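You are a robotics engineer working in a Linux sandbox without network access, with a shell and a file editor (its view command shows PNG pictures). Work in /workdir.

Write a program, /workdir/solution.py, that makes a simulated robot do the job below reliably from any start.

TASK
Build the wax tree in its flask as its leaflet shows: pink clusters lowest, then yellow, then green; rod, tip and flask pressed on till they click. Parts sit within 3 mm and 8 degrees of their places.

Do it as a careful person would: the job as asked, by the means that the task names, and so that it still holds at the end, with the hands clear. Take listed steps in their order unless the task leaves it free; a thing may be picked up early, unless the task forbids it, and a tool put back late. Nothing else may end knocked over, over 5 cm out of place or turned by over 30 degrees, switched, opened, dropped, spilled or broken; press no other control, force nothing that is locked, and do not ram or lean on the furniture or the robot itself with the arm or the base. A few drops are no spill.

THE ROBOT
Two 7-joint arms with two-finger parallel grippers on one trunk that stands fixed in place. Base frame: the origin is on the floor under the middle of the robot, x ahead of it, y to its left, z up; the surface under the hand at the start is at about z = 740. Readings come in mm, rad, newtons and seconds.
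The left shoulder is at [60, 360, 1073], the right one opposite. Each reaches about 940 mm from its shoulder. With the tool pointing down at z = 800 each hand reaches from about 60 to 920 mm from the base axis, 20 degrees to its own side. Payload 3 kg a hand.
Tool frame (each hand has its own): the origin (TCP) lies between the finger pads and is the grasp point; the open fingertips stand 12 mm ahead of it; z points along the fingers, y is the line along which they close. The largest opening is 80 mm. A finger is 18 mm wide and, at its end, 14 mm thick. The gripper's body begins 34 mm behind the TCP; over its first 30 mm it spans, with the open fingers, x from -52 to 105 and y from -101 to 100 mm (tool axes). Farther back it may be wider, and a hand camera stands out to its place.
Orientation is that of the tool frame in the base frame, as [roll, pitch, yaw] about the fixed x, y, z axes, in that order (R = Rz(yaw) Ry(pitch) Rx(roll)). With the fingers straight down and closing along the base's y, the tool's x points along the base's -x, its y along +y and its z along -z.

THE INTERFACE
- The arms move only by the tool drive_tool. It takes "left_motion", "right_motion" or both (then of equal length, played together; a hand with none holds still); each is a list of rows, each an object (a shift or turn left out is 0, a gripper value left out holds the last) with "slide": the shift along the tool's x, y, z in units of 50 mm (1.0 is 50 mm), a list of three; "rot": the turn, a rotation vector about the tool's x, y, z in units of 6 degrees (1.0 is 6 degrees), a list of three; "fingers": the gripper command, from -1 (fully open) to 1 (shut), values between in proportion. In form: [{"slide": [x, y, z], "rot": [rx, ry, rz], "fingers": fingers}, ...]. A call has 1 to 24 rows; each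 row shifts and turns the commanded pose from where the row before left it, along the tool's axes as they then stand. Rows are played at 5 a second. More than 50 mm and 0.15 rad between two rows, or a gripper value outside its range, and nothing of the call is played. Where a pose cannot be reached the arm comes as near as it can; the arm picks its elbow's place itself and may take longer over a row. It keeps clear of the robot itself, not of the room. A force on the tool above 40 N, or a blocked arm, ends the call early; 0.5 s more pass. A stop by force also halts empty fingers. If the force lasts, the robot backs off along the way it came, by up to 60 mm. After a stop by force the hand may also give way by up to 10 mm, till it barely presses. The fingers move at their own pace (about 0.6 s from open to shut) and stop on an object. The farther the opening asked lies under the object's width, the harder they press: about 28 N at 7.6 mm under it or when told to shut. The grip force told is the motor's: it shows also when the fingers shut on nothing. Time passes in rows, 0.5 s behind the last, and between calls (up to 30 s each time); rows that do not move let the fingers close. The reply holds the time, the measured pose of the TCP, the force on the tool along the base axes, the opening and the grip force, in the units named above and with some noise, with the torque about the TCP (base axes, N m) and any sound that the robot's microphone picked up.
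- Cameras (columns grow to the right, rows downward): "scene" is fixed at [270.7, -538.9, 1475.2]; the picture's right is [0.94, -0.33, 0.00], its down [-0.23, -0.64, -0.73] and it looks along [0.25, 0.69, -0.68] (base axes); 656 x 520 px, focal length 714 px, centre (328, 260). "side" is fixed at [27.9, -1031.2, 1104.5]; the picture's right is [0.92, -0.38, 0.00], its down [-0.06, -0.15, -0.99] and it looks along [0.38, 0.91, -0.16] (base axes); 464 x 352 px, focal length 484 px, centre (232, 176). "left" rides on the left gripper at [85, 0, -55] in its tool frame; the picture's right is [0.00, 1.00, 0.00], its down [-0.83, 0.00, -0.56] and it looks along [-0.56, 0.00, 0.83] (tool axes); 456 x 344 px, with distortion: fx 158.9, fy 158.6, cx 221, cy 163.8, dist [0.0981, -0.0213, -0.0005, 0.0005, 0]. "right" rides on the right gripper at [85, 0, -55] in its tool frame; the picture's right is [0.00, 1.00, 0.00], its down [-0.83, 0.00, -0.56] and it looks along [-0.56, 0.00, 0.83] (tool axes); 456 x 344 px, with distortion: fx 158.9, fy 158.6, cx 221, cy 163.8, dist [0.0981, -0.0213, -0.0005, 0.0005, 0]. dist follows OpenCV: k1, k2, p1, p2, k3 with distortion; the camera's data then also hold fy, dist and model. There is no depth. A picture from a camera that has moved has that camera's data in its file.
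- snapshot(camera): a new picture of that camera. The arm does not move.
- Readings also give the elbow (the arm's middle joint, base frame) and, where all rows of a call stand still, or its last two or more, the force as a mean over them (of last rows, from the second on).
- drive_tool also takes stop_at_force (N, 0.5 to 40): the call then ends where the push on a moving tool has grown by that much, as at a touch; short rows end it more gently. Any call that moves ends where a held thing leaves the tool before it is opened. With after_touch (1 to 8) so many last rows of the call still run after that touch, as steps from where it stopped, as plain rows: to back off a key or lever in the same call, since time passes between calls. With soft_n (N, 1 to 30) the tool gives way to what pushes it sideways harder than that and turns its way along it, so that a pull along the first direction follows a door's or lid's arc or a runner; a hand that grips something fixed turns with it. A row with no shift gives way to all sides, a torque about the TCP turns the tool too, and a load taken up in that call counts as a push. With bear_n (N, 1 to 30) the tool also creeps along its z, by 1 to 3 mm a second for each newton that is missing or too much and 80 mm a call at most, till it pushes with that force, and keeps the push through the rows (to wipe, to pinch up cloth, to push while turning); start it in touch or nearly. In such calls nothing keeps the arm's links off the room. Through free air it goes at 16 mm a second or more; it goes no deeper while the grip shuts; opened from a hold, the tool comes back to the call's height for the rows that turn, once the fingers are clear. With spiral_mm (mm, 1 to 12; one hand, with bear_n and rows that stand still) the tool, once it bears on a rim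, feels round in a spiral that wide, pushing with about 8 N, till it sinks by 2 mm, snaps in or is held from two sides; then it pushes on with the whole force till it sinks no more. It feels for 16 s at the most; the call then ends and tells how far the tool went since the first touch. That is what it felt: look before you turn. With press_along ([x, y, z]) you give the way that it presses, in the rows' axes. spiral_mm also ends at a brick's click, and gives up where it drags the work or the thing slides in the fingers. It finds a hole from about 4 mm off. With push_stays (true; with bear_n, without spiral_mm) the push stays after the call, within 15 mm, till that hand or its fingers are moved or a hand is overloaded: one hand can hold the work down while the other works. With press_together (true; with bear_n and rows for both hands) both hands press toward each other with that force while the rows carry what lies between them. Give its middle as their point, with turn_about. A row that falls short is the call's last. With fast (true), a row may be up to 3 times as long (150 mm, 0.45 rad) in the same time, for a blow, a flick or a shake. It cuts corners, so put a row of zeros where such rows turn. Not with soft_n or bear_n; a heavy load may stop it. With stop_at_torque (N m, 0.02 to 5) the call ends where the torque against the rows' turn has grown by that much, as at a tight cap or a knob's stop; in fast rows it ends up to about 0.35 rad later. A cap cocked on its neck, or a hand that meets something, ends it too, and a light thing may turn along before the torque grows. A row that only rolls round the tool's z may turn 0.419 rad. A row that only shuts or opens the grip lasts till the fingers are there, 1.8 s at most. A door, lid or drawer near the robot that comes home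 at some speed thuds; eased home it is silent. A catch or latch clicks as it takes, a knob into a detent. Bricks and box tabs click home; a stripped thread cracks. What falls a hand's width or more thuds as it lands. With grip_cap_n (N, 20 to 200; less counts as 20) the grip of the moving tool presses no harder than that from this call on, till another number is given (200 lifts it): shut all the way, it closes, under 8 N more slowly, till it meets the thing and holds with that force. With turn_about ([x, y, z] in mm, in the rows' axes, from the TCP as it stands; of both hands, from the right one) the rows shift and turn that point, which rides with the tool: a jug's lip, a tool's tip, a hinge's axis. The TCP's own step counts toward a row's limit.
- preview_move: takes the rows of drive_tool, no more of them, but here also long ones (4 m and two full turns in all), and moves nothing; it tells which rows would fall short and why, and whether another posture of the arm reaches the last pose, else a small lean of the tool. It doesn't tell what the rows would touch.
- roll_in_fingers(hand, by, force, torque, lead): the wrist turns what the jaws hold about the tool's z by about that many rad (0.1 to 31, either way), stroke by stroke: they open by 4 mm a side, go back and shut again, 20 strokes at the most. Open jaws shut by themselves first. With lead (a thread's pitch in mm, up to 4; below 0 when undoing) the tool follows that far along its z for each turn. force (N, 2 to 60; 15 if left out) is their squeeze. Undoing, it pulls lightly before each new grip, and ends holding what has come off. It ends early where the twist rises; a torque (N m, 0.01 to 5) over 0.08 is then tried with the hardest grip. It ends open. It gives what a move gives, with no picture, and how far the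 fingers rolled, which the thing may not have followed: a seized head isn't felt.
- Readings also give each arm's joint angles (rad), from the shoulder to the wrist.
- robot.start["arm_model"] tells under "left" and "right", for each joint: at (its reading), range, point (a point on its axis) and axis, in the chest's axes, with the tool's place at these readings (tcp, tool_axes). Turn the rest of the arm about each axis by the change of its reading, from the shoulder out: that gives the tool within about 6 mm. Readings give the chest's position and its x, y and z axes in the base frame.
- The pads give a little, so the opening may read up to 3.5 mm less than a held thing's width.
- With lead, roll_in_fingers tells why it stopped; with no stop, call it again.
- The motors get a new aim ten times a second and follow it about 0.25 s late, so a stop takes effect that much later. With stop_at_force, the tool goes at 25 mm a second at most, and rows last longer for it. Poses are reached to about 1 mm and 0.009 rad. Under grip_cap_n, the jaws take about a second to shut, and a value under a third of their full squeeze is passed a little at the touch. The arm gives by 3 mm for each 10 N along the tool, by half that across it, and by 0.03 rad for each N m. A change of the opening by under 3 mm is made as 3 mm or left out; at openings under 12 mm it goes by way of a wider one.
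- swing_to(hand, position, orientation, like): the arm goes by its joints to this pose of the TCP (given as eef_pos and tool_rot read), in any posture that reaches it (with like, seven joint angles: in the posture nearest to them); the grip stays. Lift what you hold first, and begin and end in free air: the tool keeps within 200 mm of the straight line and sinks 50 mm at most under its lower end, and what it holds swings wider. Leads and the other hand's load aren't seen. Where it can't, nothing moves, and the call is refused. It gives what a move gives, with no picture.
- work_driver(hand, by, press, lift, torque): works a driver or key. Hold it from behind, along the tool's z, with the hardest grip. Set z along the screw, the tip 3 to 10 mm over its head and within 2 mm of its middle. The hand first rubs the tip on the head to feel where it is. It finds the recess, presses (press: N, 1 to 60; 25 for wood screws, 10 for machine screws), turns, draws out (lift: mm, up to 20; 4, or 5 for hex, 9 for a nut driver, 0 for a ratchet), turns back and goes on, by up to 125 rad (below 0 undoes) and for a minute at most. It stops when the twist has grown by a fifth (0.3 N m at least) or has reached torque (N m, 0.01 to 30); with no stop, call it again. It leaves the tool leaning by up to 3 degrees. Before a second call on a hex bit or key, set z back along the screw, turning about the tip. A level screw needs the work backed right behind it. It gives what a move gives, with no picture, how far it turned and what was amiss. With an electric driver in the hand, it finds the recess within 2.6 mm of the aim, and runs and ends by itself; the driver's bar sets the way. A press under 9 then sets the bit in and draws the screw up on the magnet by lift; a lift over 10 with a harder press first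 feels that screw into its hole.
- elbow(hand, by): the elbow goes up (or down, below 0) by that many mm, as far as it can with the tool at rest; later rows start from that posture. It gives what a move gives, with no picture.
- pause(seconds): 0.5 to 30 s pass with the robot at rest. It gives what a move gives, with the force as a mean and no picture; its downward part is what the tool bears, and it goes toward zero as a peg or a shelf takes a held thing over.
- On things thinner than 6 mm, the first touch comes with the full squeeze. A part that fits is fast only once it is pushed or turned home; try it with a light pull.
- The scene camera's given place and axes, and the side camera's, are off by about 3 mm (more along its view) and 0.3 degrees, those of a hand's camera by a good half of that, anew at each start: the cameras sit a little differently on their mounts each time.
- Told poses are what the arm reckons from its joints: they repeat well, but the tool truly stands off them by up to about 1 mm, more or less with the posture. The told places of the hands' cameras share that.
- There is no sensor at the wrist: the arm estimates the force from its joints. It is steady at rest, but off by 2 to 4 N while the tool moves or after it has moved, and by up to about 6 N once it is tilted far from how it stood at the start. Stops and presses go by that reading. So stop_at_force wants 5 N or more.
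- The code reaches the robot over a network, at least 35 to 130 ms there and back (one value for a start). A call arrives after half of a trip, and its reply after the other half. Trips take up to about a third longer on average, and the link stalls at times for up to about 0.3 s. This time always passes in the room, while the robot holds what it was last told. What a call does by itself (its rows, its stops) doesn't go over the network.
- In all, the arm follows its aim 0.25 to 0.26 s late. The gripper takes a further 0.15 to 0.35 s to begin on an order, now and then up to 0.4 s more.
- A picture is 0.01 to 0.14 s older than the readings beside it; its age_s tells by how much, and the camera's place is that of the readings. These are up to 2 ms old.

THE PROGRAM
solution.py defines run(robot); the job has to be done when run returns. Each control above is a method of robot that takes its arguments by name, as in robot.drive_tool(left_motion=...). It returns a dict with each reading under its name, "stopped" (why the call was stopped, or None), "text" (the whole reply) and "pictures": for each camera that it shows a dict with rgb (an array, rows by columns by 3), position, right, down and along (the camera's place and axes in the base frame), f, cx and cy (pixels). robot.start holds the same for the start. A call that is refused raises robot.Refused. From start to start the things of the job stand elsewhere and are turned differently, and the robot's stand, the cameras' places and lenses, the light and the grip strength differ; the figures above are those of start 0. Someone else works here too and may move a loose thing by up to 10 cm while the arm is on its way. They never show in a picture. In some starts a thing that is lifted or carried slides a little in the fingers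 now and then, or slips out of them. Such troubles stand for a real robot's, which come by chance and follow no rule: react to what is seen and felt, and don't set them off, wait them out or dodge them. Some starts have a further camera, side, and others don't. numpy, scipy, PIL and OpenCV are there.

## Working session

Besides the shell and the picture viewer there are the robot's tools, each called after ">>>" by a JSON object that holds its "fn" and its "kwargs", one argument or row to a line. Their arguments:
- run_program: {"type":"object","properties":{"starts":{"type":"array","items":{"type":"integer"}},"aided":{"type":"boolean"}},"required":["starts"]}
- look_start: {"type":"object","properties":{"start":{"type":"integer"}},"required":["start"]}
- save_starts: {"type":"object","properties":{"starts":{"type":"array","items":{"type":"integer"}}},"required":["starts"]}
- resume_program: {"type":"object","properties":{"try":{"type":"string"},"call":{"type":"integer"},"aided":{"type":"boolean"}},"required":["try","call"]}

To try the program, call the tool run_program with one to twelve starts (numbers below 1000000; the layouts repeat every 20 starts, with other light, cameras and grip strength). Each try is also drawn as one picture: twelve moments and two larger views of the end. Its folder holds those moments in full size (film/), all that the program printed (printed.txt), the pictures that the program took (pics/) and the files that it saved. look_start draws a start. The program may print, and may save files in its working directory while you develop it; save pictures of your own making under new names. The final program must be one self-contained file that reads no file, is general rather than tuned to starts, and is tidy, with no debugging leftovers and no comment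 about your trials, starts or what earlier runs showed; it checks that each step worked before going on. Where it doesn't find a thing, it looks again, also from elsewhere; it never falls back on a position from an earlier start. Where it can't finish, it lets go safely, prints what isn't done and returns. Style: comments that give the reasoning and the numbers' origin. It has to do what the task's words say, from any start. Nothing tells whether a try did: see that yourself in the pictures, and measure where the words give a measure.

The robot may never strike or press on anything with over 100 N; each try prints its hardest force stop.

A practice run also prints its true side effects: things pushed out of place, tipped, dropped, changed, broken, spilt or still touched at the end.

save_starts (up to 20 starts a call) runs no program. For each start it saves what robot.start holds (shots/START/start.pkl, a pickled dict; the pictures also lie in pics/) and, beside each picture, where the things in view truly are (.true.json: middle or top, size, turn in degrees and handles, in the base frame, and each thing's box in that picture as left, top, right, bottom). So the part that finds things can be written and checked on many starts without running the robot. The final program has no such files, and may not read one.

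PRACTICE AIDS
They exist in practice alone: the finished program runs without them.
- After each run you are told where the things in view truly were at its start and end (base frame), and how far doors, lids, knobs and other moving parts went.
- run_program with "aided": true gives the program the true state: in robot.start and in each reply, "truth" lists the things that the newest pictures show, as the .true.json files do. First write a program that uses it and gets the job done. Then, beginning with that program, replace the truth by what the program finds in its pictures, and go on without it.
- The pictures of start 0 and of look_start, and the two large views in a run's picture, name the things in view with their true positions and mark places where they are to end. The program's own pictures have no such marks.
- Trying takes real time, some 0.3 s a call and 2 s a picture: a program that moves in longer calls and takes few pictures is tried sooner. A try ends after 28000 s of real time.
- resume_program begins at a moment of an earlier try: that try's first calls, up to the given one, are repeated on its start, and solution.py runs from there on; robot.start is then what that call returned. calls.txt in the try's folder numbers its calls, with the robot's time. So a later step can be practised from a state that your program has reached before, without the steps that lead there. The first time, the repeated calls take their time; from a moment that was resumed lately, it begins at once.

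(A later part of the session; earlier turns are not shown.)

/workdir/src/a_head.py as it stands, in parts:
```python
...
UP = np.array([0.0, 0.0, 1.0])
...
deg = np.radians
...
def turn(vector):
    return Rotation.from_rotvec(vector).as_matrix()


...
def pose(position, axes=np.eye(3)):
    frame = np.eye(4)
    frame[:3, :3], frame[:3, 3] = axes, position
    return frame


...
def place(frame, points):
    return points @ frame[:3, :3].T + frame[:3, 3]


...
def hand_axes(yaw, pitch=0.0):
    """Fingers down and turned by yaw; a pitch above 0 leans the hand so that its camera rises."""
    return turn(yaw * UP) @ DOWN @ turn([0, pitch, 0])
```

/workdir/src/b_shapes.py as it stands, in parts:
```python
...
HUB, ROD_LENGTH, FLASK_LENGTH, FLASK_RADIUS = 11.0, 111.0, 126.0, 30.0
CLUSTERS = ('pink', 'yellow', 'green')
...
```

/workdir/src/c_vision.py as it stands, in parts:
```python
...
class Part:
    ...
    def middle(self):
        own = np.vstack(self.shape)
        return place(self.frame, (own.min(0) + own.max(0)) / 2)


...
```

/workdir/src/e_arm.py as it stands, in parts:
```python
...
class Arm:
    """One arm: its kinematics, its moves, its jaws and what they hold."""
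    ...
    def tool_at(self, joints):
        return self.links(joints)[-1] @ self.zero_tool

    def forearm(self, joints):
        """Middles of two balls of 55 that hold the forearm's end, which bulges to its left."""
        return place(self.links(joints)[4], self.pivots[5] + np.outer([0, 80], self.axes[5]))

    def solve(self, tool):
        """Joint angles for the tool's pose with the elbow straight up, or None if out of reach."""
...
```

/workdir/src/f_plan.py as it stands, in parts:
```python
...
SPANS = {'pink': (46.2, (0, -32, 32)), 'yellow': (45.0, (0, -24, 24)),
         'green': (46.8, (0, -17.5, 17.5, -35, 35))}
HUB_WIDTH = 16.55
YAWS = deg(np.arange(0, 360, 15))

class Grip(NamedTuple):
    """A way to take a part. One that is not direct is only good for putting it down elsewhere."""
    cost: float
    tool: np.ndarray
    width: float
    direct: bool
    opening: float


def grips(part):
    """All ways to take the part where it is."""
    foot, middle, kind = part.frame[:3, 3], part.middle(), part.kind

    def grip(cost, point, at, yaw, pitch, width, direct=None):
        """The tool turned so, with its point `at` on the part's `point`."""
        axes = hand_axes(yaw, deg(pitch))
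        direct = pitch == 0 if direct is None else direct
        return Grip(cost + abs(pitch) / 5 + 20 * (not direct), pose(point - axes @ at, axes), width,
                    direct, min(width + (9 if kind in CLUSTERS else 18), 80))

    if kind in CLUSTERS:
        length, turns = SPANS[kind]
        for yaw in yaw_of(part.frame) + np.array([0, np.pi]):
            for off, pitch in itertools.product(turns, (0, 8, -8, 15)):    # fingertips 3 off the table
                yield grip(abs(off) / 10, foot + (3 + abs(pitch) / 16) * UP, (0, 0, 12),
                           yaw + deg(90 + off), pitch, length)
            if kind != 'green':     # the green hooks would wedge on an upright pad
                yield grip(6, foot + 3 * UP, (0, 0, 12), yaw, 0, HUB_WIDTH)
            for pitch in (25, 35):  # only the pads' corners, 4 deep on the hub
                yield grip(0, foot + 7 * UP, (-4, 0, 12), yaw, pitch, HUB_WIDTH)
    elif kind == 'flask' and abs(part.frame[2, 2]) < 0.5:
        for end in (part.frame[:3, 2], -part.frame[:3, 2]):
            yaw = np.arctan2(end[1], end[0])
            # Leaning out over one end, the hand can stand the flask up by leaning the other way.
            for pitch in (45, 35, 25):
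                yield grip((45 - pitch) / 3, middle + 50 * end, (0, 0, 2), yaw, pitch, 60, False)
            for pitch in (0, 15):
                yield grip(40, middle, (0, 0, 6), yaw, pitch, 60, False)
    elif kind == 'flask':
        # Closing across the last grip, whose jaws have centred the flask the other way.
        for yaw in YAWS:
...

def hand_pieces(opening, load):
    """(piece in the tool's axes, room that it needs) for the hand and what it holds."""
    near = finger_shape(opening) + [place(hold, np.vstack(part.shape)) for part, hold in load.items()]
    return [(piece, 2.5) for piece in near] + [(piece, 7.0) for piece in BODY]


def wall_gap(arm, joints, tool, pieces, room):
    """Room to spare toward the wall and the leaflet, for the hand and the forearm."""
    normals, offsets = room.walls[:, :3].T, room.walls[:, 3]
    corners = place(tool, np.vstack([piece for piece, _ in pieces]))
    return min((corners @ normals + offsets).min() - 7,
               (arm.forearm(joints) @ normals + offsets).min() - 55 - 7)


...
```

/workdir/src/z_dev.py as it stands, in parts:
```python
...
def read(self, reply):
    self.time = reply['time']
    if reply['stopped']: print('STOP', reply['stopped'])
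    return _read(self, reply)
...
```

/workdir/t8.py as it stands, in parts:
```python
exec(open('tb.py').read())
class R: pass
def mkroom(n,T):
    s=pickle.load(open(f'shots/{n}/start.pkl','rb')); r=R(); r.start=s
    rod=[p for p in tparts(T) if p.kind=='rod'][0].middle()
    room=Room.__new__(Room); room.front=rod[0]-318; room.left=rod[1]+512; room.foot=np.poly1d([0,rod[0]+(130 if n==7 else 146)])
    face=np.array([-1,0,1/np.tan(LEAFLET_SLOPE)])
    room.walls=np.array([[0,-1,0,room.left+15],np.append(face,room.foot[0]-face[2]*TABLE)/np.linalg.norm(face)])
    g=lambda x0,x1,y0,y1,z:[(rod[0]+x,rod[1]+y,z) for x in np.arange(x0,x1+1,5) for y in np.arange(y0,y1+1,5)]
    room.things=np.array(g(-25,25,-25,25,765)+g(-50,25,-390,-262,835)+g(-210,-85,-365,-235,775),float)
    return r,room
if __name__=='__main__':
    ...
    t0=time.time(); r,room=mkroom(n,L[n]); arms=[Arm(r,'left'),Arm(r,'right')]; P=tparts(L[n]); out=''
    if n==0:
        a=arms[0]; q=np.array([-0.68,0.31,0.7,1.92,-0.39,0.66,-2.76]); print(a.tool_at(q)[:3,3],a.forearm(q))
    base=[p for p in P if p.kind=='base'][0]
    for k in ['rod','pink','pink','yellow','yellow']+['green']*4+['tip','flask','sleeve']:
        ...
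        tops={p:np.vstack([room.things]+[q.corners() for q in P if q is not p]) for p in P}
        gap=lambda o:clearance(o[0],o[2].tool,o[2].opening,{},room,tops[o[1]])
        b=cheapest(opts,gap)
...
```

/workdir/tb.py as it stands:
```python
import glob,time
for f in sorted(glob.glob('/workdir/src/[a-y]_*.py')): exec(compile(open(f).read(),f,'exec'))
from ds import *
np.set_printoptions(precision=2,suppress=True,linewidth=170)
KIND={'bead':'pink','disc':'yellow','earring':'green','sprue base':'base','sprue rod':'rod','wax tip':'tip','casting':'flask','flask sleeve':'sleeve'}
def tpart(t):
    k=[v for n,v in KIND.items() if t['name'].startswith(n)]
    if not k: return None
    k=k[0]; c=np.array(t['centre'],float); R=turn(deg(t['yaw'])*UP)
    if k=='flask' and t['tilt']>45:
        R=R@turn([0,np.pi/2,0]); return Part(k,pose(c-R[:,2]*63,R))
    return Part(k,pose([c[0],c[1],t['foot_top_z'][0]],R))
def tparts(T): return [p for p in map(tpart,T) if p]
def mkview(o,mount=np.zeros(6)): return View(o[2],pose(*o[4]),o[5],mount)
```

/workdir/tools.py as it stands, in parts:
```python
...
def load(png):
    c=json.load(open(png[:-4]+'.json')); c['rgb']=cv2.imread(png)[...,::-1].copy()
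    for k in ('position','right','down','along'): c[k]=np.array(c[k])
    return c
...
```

```bash
cd /workdir; ls; ls runs
```

```text
__pycache__
ds.py
exp022.py
exp_head.py
fitleaf.py
layouts.pkl
lib0.py
mk.sh
mont.py
mounts.pkl
pics
rooms.pkl
runs
shots
solution.py
sr.py
src
start0
t1.py
t2.py
t3.py
t4.py
t5.py
t6.py
t7.py
t8.py
t9.py
tb.py
tools.py
truth_all.txt
v
002_start3
003_start0
004_start5
005_start5
006_start14
007_start14
008_start14
009_start14
010_start14
011_start14
011_start34
011_start54
012_start34
013_start21
013_start22
013_start23
013_start24
014_start34
015_start2
015_start3
016_start2
016_start3
017_start2
018_start2
019_start2
020_start2
021_start2
022_start100
022_start101
022_start105
022_start107
022_start109
022_start111
022_start113
022_start114
022_start116
022_start119
023_start100
024_start131
```

View /workdir/start0/pics/000_scene.png

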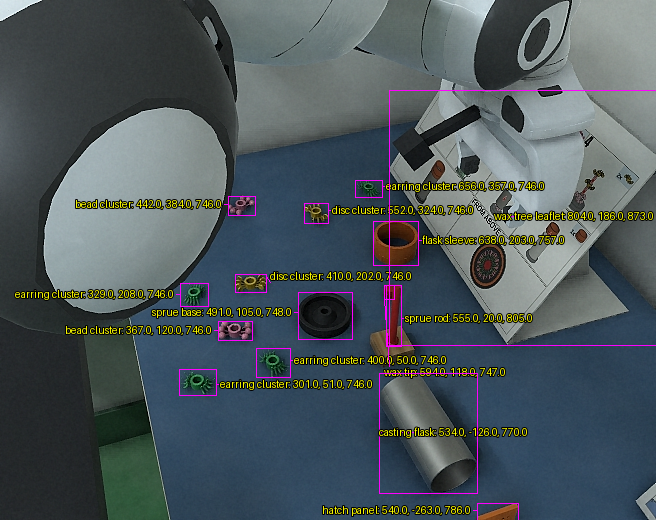

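```bash
cd /workdir && ls v; cat ds.py; cat t9.py; cat mont.py; python3 -c "
import pickle
L=pickle.load(open('layouts.pkl','rb'))
for t in L[0]: print(t)
"; nproc; ls runs/024_start131 runs/024_start131/pics; cat runs/024_start131/printed.txt | head -40
```

```text
L_above.png
L_p2.png
L_p3.png
L_p4.png
L_p5.png
L_p6.png
a.png
b.png
layouts.png
leaf0.png
leaf1.png
leaf2.png
scenes0.png
scenes1.png
scenes2.png
scenes3.png
scenes4.png
import pickle,glob,numpy as np
def data():
    D={}
    for f in sorted(glob.glob('/workdir/runs/022_start*/data.pkl')):
        D[int(f.split('start')[1].split('/')[0])]=pickle.load(open(f,'rb'))
    return D
exec(open('tb.py').read())
D=data(); M=pickle.load(open('mounts.pkl','rb')); out={}; ims=[]
for s,d in D.items():
    V=[mkview(o,M[s]) for o in d[:6]]; room=Room(V)
    for v in V: v.scenery=room.scenery()
    b=Bench.__new__(Bench); b.room=room; parts=b.find_kit(V); room.map_things(V,parts)
    out[s%20]=room.__dict__
    if s%20 in (7,9,11,13,14,16):
        from tools import rect
        rod=parts[0].middle(); c=np.array([rod[0]+40,rod[1]+20,740])
        free=np.median([rect(v.picture,c,[0,-1,0],[-1,0,0],700,400,.7) for v in V[3:]],0).astype(np.uint8)
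        px=lambda p:(int((c[1]-p[1]+350)*.7),int((c[0]-p[0]+200)*.7))
        cv2.line(free,px([room.foot(-400),-400]),px([room.foot(500),500]),(0,0,255))
        for p in room.things:
            cv2.circle(free,px(p),1,(255,min(255,(p[2]-740)*2),0))
        for p in parts:
            for q in p.corners()[::3]: cv2.circle(free,px(q),0,(0,255,0))
        cv2.putText(free,str(s%20),(4,14),0,.5,(0,255,255)); ims.append(free)
pickle.dump(out,open('rooms.pkl','wb'))
cv2.imwrite('v/a.png',np.vstack([np.hstack(ims[:3]),np.hstack(ims[3:])]))
import cv2,glob,sys,numpy as np
# mont.py run pattern first count [cols] [scale]
run,pat,a,n=sys.argv[1],sys.argv[2],int(sys.argv[3]),int(sys.argv[4])
cols=int(sys.argv[5]) if len(sys.argv)>5 else 3; sc=float(sys.argv[6]) if len(sys.argv)>6 else 1
d=glob.glob(f'runs/{run}*')[0]
import re
f=[x for x in sorted(glob.glob(d+'/pics/*.png')) if re.search(pat,x.split('/')[-1])]
print(len(f)); f=f[a:a+n] if a>=0 else f[a:][:n]
ims=[]
for x in f:
    im=cv2.resize(cv2.imread(x),(int(456*sc),int(344*sc)),interpolation=cv2.INTER_CUBIC if sc>1 else cv2.INTER_AREA); cv2.putText(im,x.split('/')[-1][:-4],(4,14),0,.45,(0,255,255),1); ims.append(im)
while len(ims)%cols: ims.append(ims[0]*0)
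cv2.imwrite('v/a.png',np.vstack([np.hstack(ims[i:i+cols]) for i in range(0,len(ims),cols)]))
{'name': 'sprue base', 'centre': [491.0, 105.0, 748.0], 'size': [73.0, 73.0, 16.0], 'yaw': 65.0, 'tilt': 0, 'foot_top_z': [740.0, 756.0], 'box': [81, 121, 122, 153]}
{'name': 'bead cluster', 'centre': [367.0, 120.0, 746.0], 'size': [46.0, 30.0, 11.0], 'yaw': 156.0, 'tilt': 0, 'foot_top_z': [740.0, 751.0], 'box': [71, 62, 92, 91]}
{'name': 'bead cluster', 'centre': [442.0, 384.0, 746.0], 'size': [46.0, 30.0, 11.0], 'yaw': 33.0, 'tilt': 0, 'foot_top_z': [740.0, 751.0], 'box': [211, 108, 230, 129]}
{'name': 'disc cluster', 'centre': [552.0, 324.0, 746.0], 'size': [45.0, 28.0, 11.0], 'yaw': -86.0, 'tilt': 0, 'foot_top_z': [740.0, 751.0], 'box': [190, 154, 207, 165]}
{'name': 'disc cluster', 'centre': [410.0, 202.0, 746.0], 'size': [45.0, 28.0, 11.0], 'yaw': -12.0, 'tilt': 0, 'foot_top_z': [740.0, 751.0], 'box': [126, 90, 143, 114]}
{'name': 'earring cluster', 'centre': [400.0, 50.0, 746.0], 'size': [47.0, 29.0, 12.0], 'yaw': 108.0, 'tilt': 0, 'foot_top_z': [740.0, 752.0], 'box': [37, 85, 67, 105]}
{'name': 'earring cluster', 'centre': [329.0, 208.0, 746.0], 'size': [47.0, 29.0, 12.0], 'yaw': -122.0, 'tilt': 0, 'foot_top_z': [740.0, 752.0], 'box': [106, 37, 136, 70]}
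{'name': 'earring cluster', 'centre': [656.0, 357.0, 746.0], 'size': [47.0, 29.0, 12.0], 'yaw': 104.0, 'tilt': 0, 'foot_top_z': [740.0, 752.0], 'box': [204, 183, 219, 193]}
{'name': 'earring cluster', 'centre': [301.0, 51.0, 746.0], 'size': [47.0, 29.0, 12.0], 'yaw': 142.0, 'tilt': 0, 'foot_top_z': [740.0, 752.0], 'box': [4, 9, 29, 47]}
{'name': 'flask sleeve', 'centre': [638.0, 203.0, 757.0], 'size': [65.0, 65.0, 34.0], 'yaw': -121.0, 'tilt': 0, 'foot_top_z': [740.0, 774.0], 'box': [143, 174, 171, 199]}
{'name': 'sprue rod', 'centre': [555.0, 20.0, 805.0], 'size': [17.0, 17.0, 111.0], 'yaw': -90.0, 'tilt': 0, 'foot_top_z': [750.0, 861.0], 'box': [30, 160, 78, 193]}
{'name': 'wax tip', 'centre': [594.0, 118.0, 747.0], 'size': [17.0, 17.0, 15.0], 'yaw': -49.0, 'tilt': 0, 'foot_top_z': [740.0, 755.0], 'box': [119, 169, 129, 176]}
{'name': 'casting flask', 'centre': [534.0, -126.0, 770.0], 'size': [60.0, 60.0, 126.0], 'yaw': 91.0, 'tilt': 90, 'foot_top_z': [740.0, 800.0], 'box': [-25, 143, 40, 172]}
{'name': 'hatch panel', 'centre': [540.0, -263.0, 786.0], 'size': [42.0, 12.0, 80.0], 'yaw': 180.0, 'tilt': 2, 'foot_top_z': [746.0, 826.0]}
{'name': 'wax tree leaflet', 'centre': [804.0, 186.0, 873.0], 'size': [420.0, 193.0, 265.0], 'yaw': -91.0, 'tilt': 0, 'foot_top_z': [740.0, 1005.0], 'box': [57, 198, 226, 315]}
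{'name': 'barrel panel', 'centre': [540.0, -305.0, 786.0], 'size': [42.0, 5.0, 80.0], 'yaw': 0.0, 'tilt': 0, 'foot_top_z': [746.0, 826.0]}
2
runs/024_start131:
calls.txt
data.pkl
film
film.png
pics
printed.txt
solution.py

runs/024_start131/pics:
000_left.json
000_left.png
000_right.json
000_right.png
000_scene.json
000_scene.png
000_side.json
000_side.png
006_left.json
006_left.png
009_left.json
009_left.png
013_left.json
013_left.png
016_left.json
016_left.png
020_left.json
020_left.png
023_left.json
023_left.png
027_left.json
027_left.png
031_left.json
031_left.png
034_left.json
034_left.png
swing right [ 0.02 -0.   -0.02  0.   -0.01 -0.    0.01] [-0.5 -0.5 -0.1] 2.9
swing left [-0.04 -0.    0.04  0.    0.01 -0.   -0.01] [-0.1 -0.1 -0.1] 5.2
swing left [-0.03  0.    0.03 -0.    0.   -0.   -0.  ] [ 0.4 -0.9 -0.1] 1.7
swing left [-0.04  0.    0.04 -0.   -0.02  0.    0.01] [-0.3 -0.3  0.1] 1.8
swing left [ 0.02 -0.   -0.03  0.    0.01  0.   -0.01] [-0.1  0.3 -0.5] 1.9
swing left [ 0.05 -0.   -0.05  0.    0.01 -0.   -0.01] [0.3 0.6 0.6] 2.0
swing left [-0.01 -0.    0.   -0.    0.    0.01 -0.  ] [-0.9  1.6  0.4] 1.5
swing left [ 0.01  0.   -0.    0.    0.   -0.   -0.  ] [0.2 0.1 0. ] 5.3
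swing left [ 0.  0. -0.  0.  0. -0.  0.] [-0.1 -0.   0. ] 3.1
swing left [ 0.03 -0.   -0.03 -0.   -0.01  0.    0.01] [ 0.3 -0.1  0.1] 3.0
[ 1.307e+00  4.700e-01 -9.770e-01  1.000e-03 -2.000e-03  2.000e-03] ['rod', 'base', 'sleeve', 'flask', 'pink', 'pink', 'tip', 'yellow', 'yellow', 'green', 'green', 'green', 'green'] 34.5
```

View /workdir/v/layouts.png

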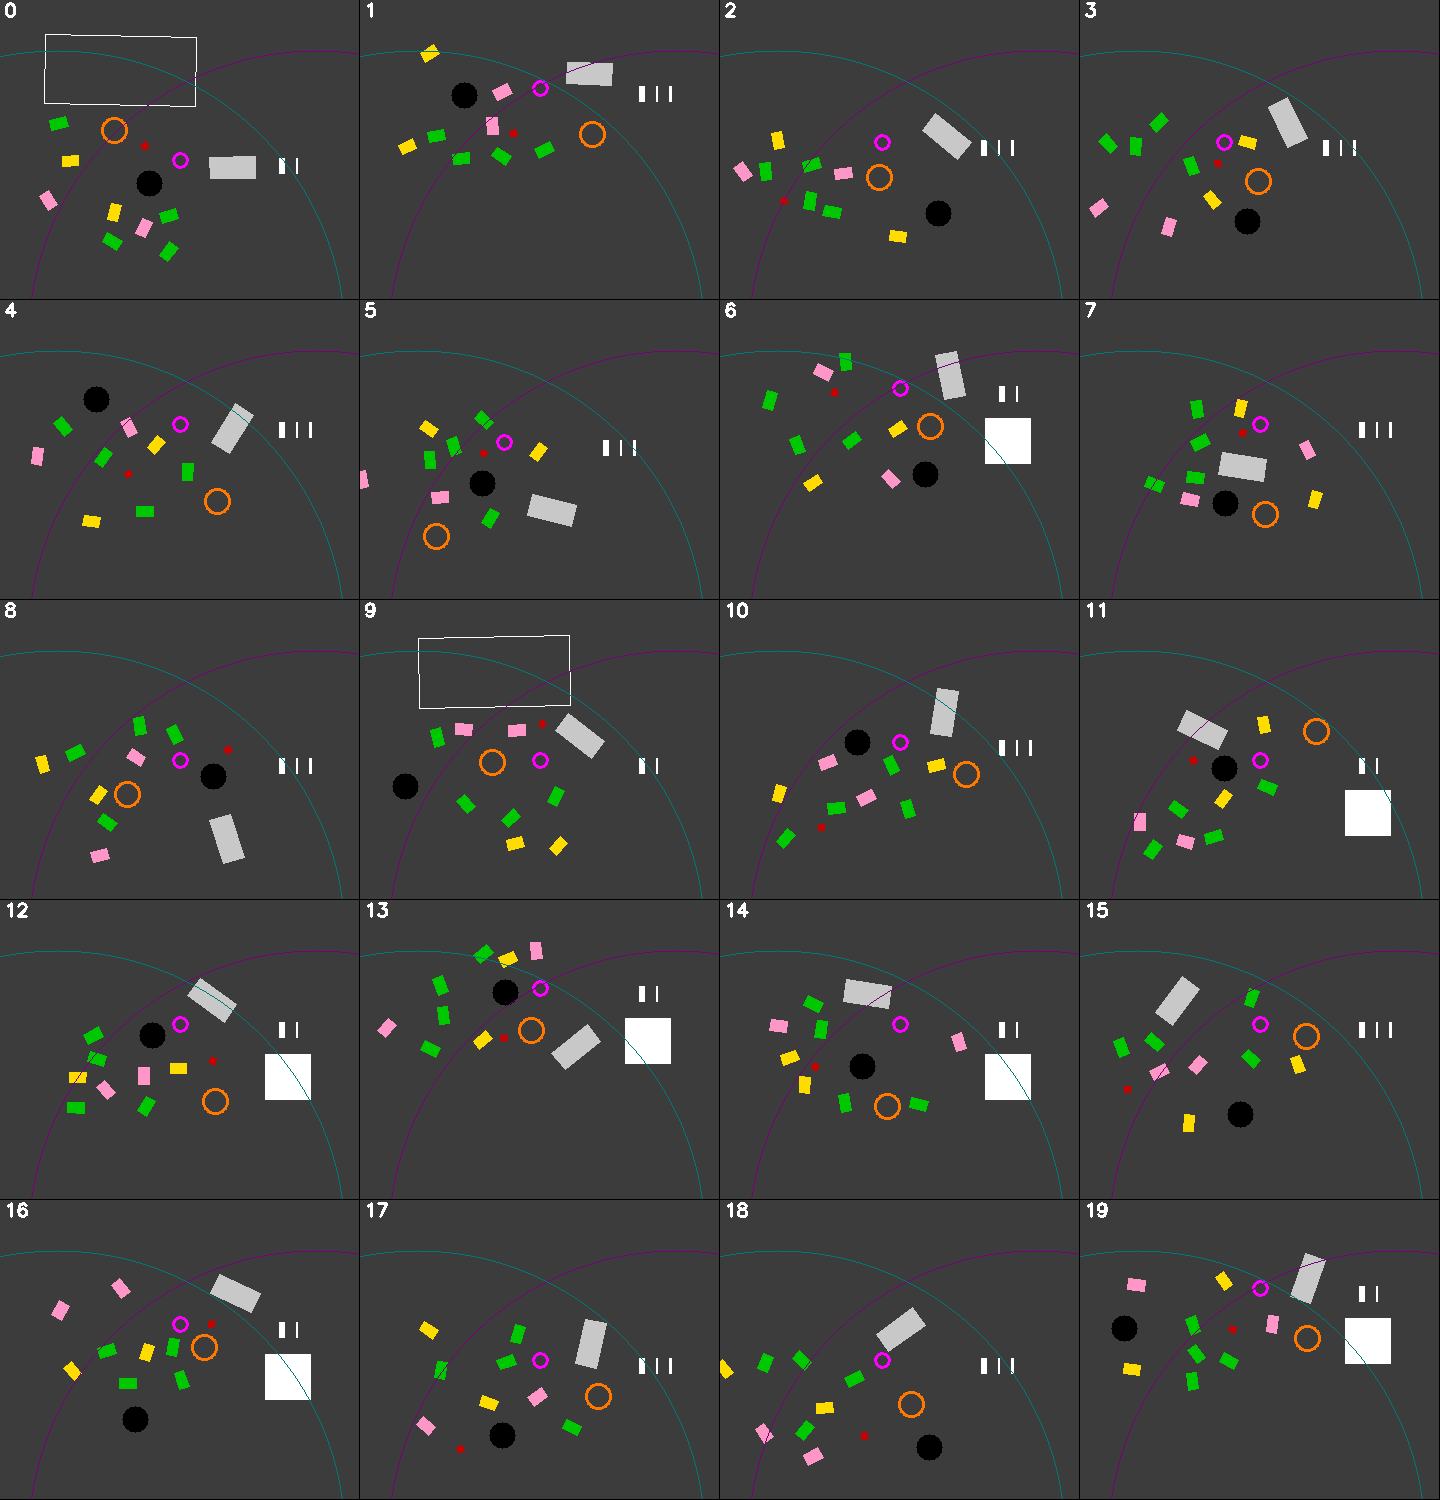

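```bash
cd /workdir && python3 - <<'EOF'
s=open('src/f_plan.py').read()
a=s.index('class Grip'); b=s.index('def hand_pieces')
s=s[:a]+'''class Grip(NamedTuple):
    """A way to take a part. One that is not direct is only good for putting it down elsewhere."""
    cost: float
    frame: np.ndarray       # the part's frame, or one that is the same by the part's symmetry
    hold: np.ndarray        # that frame in the tool's axes
    width: float
    opening: float
    direct: bool

    def tool(self):
        return self.frame @ np.linalg.inv(self.hold)


def grips(part):
    """All ways to take the part where it is."""
    kind = part.kind

    def grip(cost, frame, height, at, yaw, pitch, width):
        """The tool, turned so in that frame, with its point `at` on the part's axis."""
        axes = hand_axes(yaw, deg(pitch))
        hold = np.linalg.inv(pose(height * UP - axes @ at, axes))
        opening = min(width + (9 if kind in CLUSTERS else 20), 80)
        return Grip(cost + abs(pitch) / 5 + 20 * (pitch != 0), frame, hold, width, opening, pitch == 0)

    if kind in CLUSTERS:
        length, turns = SPANS[kind]
        for yaw in (0, np.pi):
            for off, pitch in itertools.product(turns, (0, 8, -8, 15, -15)):
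                height = 3 + abs(pitch) / 16        # the fingertips stay 3 off the table
                yield grip(abs(off) / 10, part.frame, height, (0, 0, 12), yaw + deg(90 + off), pitch, length)
            if kind != 'green':     # the green hooks would wedge on an upright pad
                yield grip(6, part.frame, 3, (0, 0, 12), yaw, 0, HUB_WIDTH)
            for pitch in (20, 28, 35, 42):          # only the pads' corners, 4 deep on the hub
                yield grip(0, part.frame, 7, (-4, 0, 12), yaw, pitch, HUB_WIDTH)
    elif kind == 'flask' and abs(part.frame[2, 2]) < 0.5:
        # Leaning out over one end, the hand can stand the flask up by leaning the other way.
        for end, roll in itertools.product((part.frame[:3, 2], -part.frame[:3, 2]), (0, 12, -12, 22, -22)):
            axes = np.stack([-UP, np.cross(end, -UP), end], 1) @ turn(deg(roll) * UP)
            frame = pose(part.middle() - end * FLASK_LENGTH / 2, axes)
            for pitch in (-45, -55, -65):
                yield grip(abs(roll) / 3, frame, FLASK_LENGTH - 13, (0, 0, 2), 0, pitch, 60)
    elif kind == 'flask':
        # Closing across the last grip, whose jaws have centred the flask the other way.
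        for yaw in YAWS:
            yield grip(8 * abs(np.cos(yaw)), part.frame, 118, (0, 0, 0), yaw, 0, 60)
    else:
        # The rod is taken by its top and the soft sleeve by its wall.
        height, at, width, pitches = {
            'rod': (93, (0, 0, 0), 10, (0,)), 'tip': (5, (0, 0, 12), 16.6, (0, 15, 30)),
            'base': (5, (0, 0, 12), 73, (0, 15)), 'sleeve': (34, (0, 30.5, 0), 5, (0, 15))}[kind]
        for yaw, pitch in itertools.product(YAWS, pitches):
            yield grip(0, part.frame, height, at, yaw, pitch, width)


'''+s[b:]
open('src/f_plan.py','w').write(s)
t=open('t8.py').read()
t=t.replace("o[2].tool,","o[2].tool(),").replace("    return r,room","    if n in RM: room.__dict__.update(RM[n])\n    return r,room").replace("class R: pass","class R: pass\nRM=pickle.load(open('rooms.pkl','rb'))")
t=t.replace("""    if n==0:
        a=arms[0]; q=np.array([-0.68,0.31,0.7,1.92,-0.39,0.66,-2.76]); print(a.tool_at(q)[:3,3],a.forearm(q))
""","""    if n==0:
        g=list(grips([p for p in P if p.kind=='flask'][0]))[0]; print(g.tool(), g.frame, np.linalg.det(g.frame))
""")
open('t8.py','w').write(t)
EOF
python3 t8.py
```

```text
[[  0.01  -1.     0.01 533.1 ]
 [ -0.71  -0.02  -0.71 -74.59]
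 [  0.71   0.    -0.71 771.41]
 [  0.     0.     0.     1.  ]] [[   0.     -1.     -0.02  535.1 ]
 [   0.     -0.02    1.   -188.99]
 [  -1.      0.      0.    770.  ]
 [   0.      0.      0.      1.  ]] 1.0
0  rd:0/99 pk:0/25 pk:3/9 yw:0/23 yw:0/18 gn:0/22 gn:0/13 gn:0/42 gn:22/40 tp:0/10 fk:33/10 se:0/25 0.3
1  rd:0/99 pk:0/19 pk:3/14 yw:0/20 yw:0/10 gn:0/42 gn:0/42 gn:0/42 gn:2/13 tp:0/44 fk:37/7 se:0/61 0.4
2  rd:0/97 pk:0/18 pk:0/8 yw:0/24 yw:0/26 gn:0/42 gn:0/42 gn:0/42 gn:0/42 tp:0/44 fk:33/19 se:0/61 0.2
3  rd:0/97 pk:0/42 pk:0/42 yw:2/26 yw:6/4 gn:0/42 gn:0/42 gn:0/42 gn:0/22 tp:0/10 fk:37/3 se:0/22 0.4
4  rd:0/97 pk:3/42 pk:23/12 yw:0/42 yw:2/13 gn:0/42 gn:0/42 gn:0/17 gn:0/42 tp:0/44 fk:33/35 se:0/61 0.3
5  rd:0/99 pk:0/11 pk:3/35 yw:0/19 yw:0/34 gn:0/17 gn:0/42 gn:2/42 gn:4/13 tp:0/7 fk:31/22 se:23/55 0.4
6  rd:0/97 pk:0/15 pk:0/25 yw:0/42 yw:0/8 gn:0/42 gn:0/27 gn:0/42 gn:4/2 tp:0/44 fk:37/7 se:0/15 0.4
    tip [631.    68.   746.15] -11.0 [(np.float64(-0.1), 'l', 26), (np.float64(-0.4), 'r', 30), (np.float64(-0.4), 'r', 30), (np.float64(-0.4), 'l', 0), (np.float64(-0.4), 'l', 0)] unblock by ['flask']
7  rd:0/70 pk:3/11 pk:3/8 yw:0/42 yw:2/1 gn:0/42 gn:0/10 gn:2/11 gn:24/19 tp:NONE fk:29/8 se:0/18 8.0
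8  rd:0/97 pk:0/17 pk:23/19 yw:0/12 yw:0/10 gn:0/42 gn:0/42 gn:4/11 gn:26/25 tp:0/10 fk:29/19 se:0/61 0.4
9  rd:0/98 pk:0/19 pk:3/9 yw:0/42 yw:0/42 gn:0/42 gn:0/30 gn:0/42 gn:4/21 tp:26/3 fk:31/17 se:0/43 0.6
10  rd:0/97 pk:0/20 pk:3/18 yw:0/42 yw:2/17 gn:0/42 gn:0/42 gn:0/4 gn:22/39 tp:0/44 fk:31/12 se:0/12 0.3
    yellow [653.    9.  745.5] -169.0 [(np.float64(-0.1), 'l', 26), (np.float64(-1.2), 'r', 55), (np.float64(-1.2), 'r', 55), (np.float64(-1.2), 'r', 54), (np.float64(-1.2), 'r', 54)] unblock by ['flask']
11  rd:0/99 pk:0/25 pk:22/10 yw:2/1 yw:NONE gn:0/42 gn:0/42 gn:4/13 gn:22/39 tp:23/5 fk:40/8 se:0/32 4.5
12  rd:0/97 pk:0/14 pk:3/15 yw:0/42 yw:0/26 gn:0/25 gn:0/42 gn:0/42 gn:0/42 tp:0/27 fk:33/41 se:0/61 0.2
13  rd:0/99 pk:26/18 pk:26/4 yw:0/10 yw:22/5 gn:0/12 gn:0/42 gn:0/42 gn:23/18 tp:0/18 fk:33/11 se:0/11 1.1
14  rd:0/98 pk:0/42 pk:0/9 yw:0/28 yw:0/8 gn:0/21 gn:0/10 gn:0/24 gn:4/13 tp:0/14 fk:40/7 se:0/61 0.3
15  rd:0/97 pk:0/42 pk:0/42 yw:0/42 yw:2/17 gn:0/32 gn:0/8 gn:4/16 gn:0/5 tp:0/22 fk:33/44 se:0/61 0.3
16  rd:0/99 pk:0/42 pk:3/32 yw:0/42 yw:0/17 gn:0/18 gn:0/42 gn:0/29 gn:4/0 tp:0/10 fk:40/0 se:0/14 0.4
17  rd:0/97 pk:0/24 pk:22/39 yw:0/16 yw:0/9 gn:0/42 gn:0/14 gn:0/42 gn:4/12 tp:23/38 fk:33/6 se:0/61 0.3
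    yellow [530.  509.  745.5] 41.0 [(np.float64(-3.6), 'l', 24), (np.float64(-20.9), 'l', 22), (np.float64(-22.3), 'l', 23), (np.float64(-22.5), 'l', 25), (np.float64(-22.9), 'l', 22)] unblock by []
18  rd:0/97 pk:22/40 pk:22/39 yw:0/42 yw:NONE gn:0/42 gn:0/42 gn:0/9 gn:22/39 tp:0/44 fk:33/1 se:0/11 5.4
19  rd:0/92 pk:0/40 pk:0/7 yw:0/31 yw:0/21 gn:0/10 gn:0/42 gn:0/42 gn:0/42 tp:0/10 fk:33/6 se:0/61 0.3
```

```bash
cd /workdir && python3 - <<'EOF'
s=open('src/f_plan.py').read()
s=s.replace('''            for pitch in (20, 28, 35, 42):          # only the pads' corners, 4 deep on the hub
                yield grip(0, part.frame, 7, (-4, 0, 12), yaw, pitch, HUB_WIDTH)
''','''            for off, pitch in itertools.product((0, 12, -12), (22, 30, 38)):
                # Only the pads' corners go down between the fans, 4 deep on the hub.
                yield grip(abs(off) / 3, part.frame, 7, (-4, 0, 12), yaw + deg(off), pitch, HUB_WIDTH)
''')
open('src/f_plan.py','w').write(s)
EOF
python3 t8.py | grep -B1 -E "NONE|^1[368] "; grep -n "sleeve\|flask" runs/021_start2/solution.py | head; ls runs/021_start2/pics | tail -20; ls runs/020_start2/pics | grep png | tail -30
```

```text
    tip [631.    68.   746.15] -11.0 [(np.float64(-0.1), 'l', 26), (np.float64(-0.4), 'r', 30), (np.float64(-0.4), 'r', 30), (np.float64(-0.4), 'l', 0), (np.float64(-0.4), 'l', 0)] unblock by ['flask']
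7  rd:0/70 pk:3/11 pk:3/8 yw:0/42 yw:2/1 gn:0/42 gn:0/10 gn:2/11 gn:24/23 tp:NONE fk:29/8 se:0/18 8.6
--
12  rd:0/97 pk:0/14 pk:3/15 yw:0/42 yw:0/26 gn:0/25 gn:0/42 gn:0/42 gn:0/42 tp:0/27 fk:33/41 se:0/61 0.2
13  rd:0/99 pk:26/22 pk:26/1 yw:0/10 yw:22/5 gn:0/12 gn:0/42 gn:0/42 gn:23/18 tp:0/18 fk:33/11 se:0/11 1.2
--
15  rd:0/97 pk:0/42 pk:0/42 yw:0/42 yw:2/17 gn:0/32 gn:0/8 gn:4/16 gn:0/5 tp:0/22 fk:33/44 se:0/61 0.3
16  rd:0/99 pk:0/42 pk:3/32 yw:0/42 yw:0/17 gn:0/18 gn:0/42 gn:0/29 gn:4/0 tp:0/10 fk:40/0 se:0/14 0.5
--
    yellow [530.  509.  745.5] 41.0 [(np.float64(-3.6), 'l', 24), (np.float64(-9.7), 'l', 28), (np.float64(-20.9), 'l', 22), (np.float64(-22.3), 'l', 23), (np.float64(-22.5), 'l', 25)] unblock by []
18  rd:0/97 pk:22/40 pk:22/39 yw:0/42 yw:NONE gn:0/42 gn:0/42 gn:0/9 gn:22/39 tp:0/44 fk:33/1 se:0/11 6.8
78:    exact([*(c+o),810],R); b.snap('left'); exact([*(c+o),774],R,step=10); print([grip(w) for w in (12,0)]); print(show(near('flask sleeve'))); up(940); print(show(near('flask sleeve'))); b.go(L,[*(base+o),940],R); exact([*(base+o),914],R); print(show(near('flask sleeve')))
80:        b.go(L,[*(base+o),z],R,step=2,still=3,stop_at_force=20); print(show(near('flask sleeve')))
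81:    grip(20); up(960); print('sleeve',show(near('flask sleeve')),show(near('casting flask')))
299_left.json
299_left.png
301_left.json
301_left.png
303_left.json
303_left.png
305_left.json
305_left.png
307_left.json
307_left.png
309_left.json
309_left.png
311_left.json
311_left.png
315_left.json
315_left.png
316_left.json
316_left.png
318_left.json
318_left.png
244_left.png
247_left.png
249_left.png
252_left.png
254_left.png
256_left.png
258_left.png
260_left.png
263_left.png
267_left.png
269_left.png
273_left.png
276_left.png
279_left.png
281_left.png
284_left.png
285_left.png
289_left.png
301_left.png
305_left.png
307_left.png
310_left.png
312_left.png
314_left.png
316_left.png
318_left.png
321_left.png
322_left.png
324_left.png
```

```bash
cd /workdir && cat > t10.py <<'EOF'
exec(open('t8.py').read().split("if __name__")[0])
L=pickle.load(open('layouts.pkl','rb')); n=18
r,room=mkroom(n,L[n]); a=Arm(r,'left'); P=tparts(L[n]); p=max([p for p in P if p.kind=='yellow'],key=lambda p:p.middle()[1])
print(room.left,room.front,p.middle())
rows=[]
for g in grips(p):
    t=g.tool(); q=a.solve(t)
    if q is None: continue
    n_,o_=room.walls[:,:3].T,room.walls[:,3]
    pcs=hand_pieces(g.opening,{})
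    rows.append((round(wall_gap(a,q,t,pcs,room),1),round((a.forearm(q)@n_+o_).min()-62,1),[int((place(t,c)@n_+o_).min()-7) for c,_ in pcs[4:]],g.width,t[:3,2].round(2),q[4].round(2)))
for x in sorted(rows,key=lambda x:-x[0])[:8]: print(x)
EOF
python3 t10.py; python3 mont.py 020 left -14 12 4 0.9
```

```text
582.0 237.0 [530.  509.  745.5]
(np.float64(-3.6), np.float64(-3.6), [6, 14, 133, 87, 31, -1], 45.0, array([ 0.04, -0.13, -0.99]), np.float64(0.46))
(np.float64(-9.7), np.float64(38.9), [-9, 89, 24, 49, 87, 54], 16.55, array([ 0.33,  0.18, -0.93]), np.float64(0.35))
(np.float64(-20.9), np.float64(12.3), [-20, 22, 109, 82, 41, 4], 45.0, array([ 0.09, -0.11, -0.99]), np.float64(0.56))
(np.float64(-22.3), np.float64(-22.3), [9, 102, 0, 32, 23, 55], 45.0, array([-0.17,  0.2 , -0.97]), np.float64(-0.49))
(np.float64(-22.5), np.float64(-22.5), [45, 116, -11, 23, 57, 64], 45.0, array([-0.08,  0.25, -0.97]), np.float64(-0.71))
(np.float64(-22.9), np.float64(12.3), [-20, 82, -22, 6, -17, 4], 45.0, array([ 0.09, -0.11, -0.99]), np.float64(0.56))
(np.float64(-23.7), np.float64(-23.7), [21, 26, 128, 102, 52, 35], 45.0, array([ 0.,  0., -1.]), np.float64(0.0))
(np.float64(-23.7), np.float64(-23.7), [-16, 35, 115, 90, -6, 33], 16.55, array([ 0.,  0., -1.]), np.float64(0.0))
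29
```

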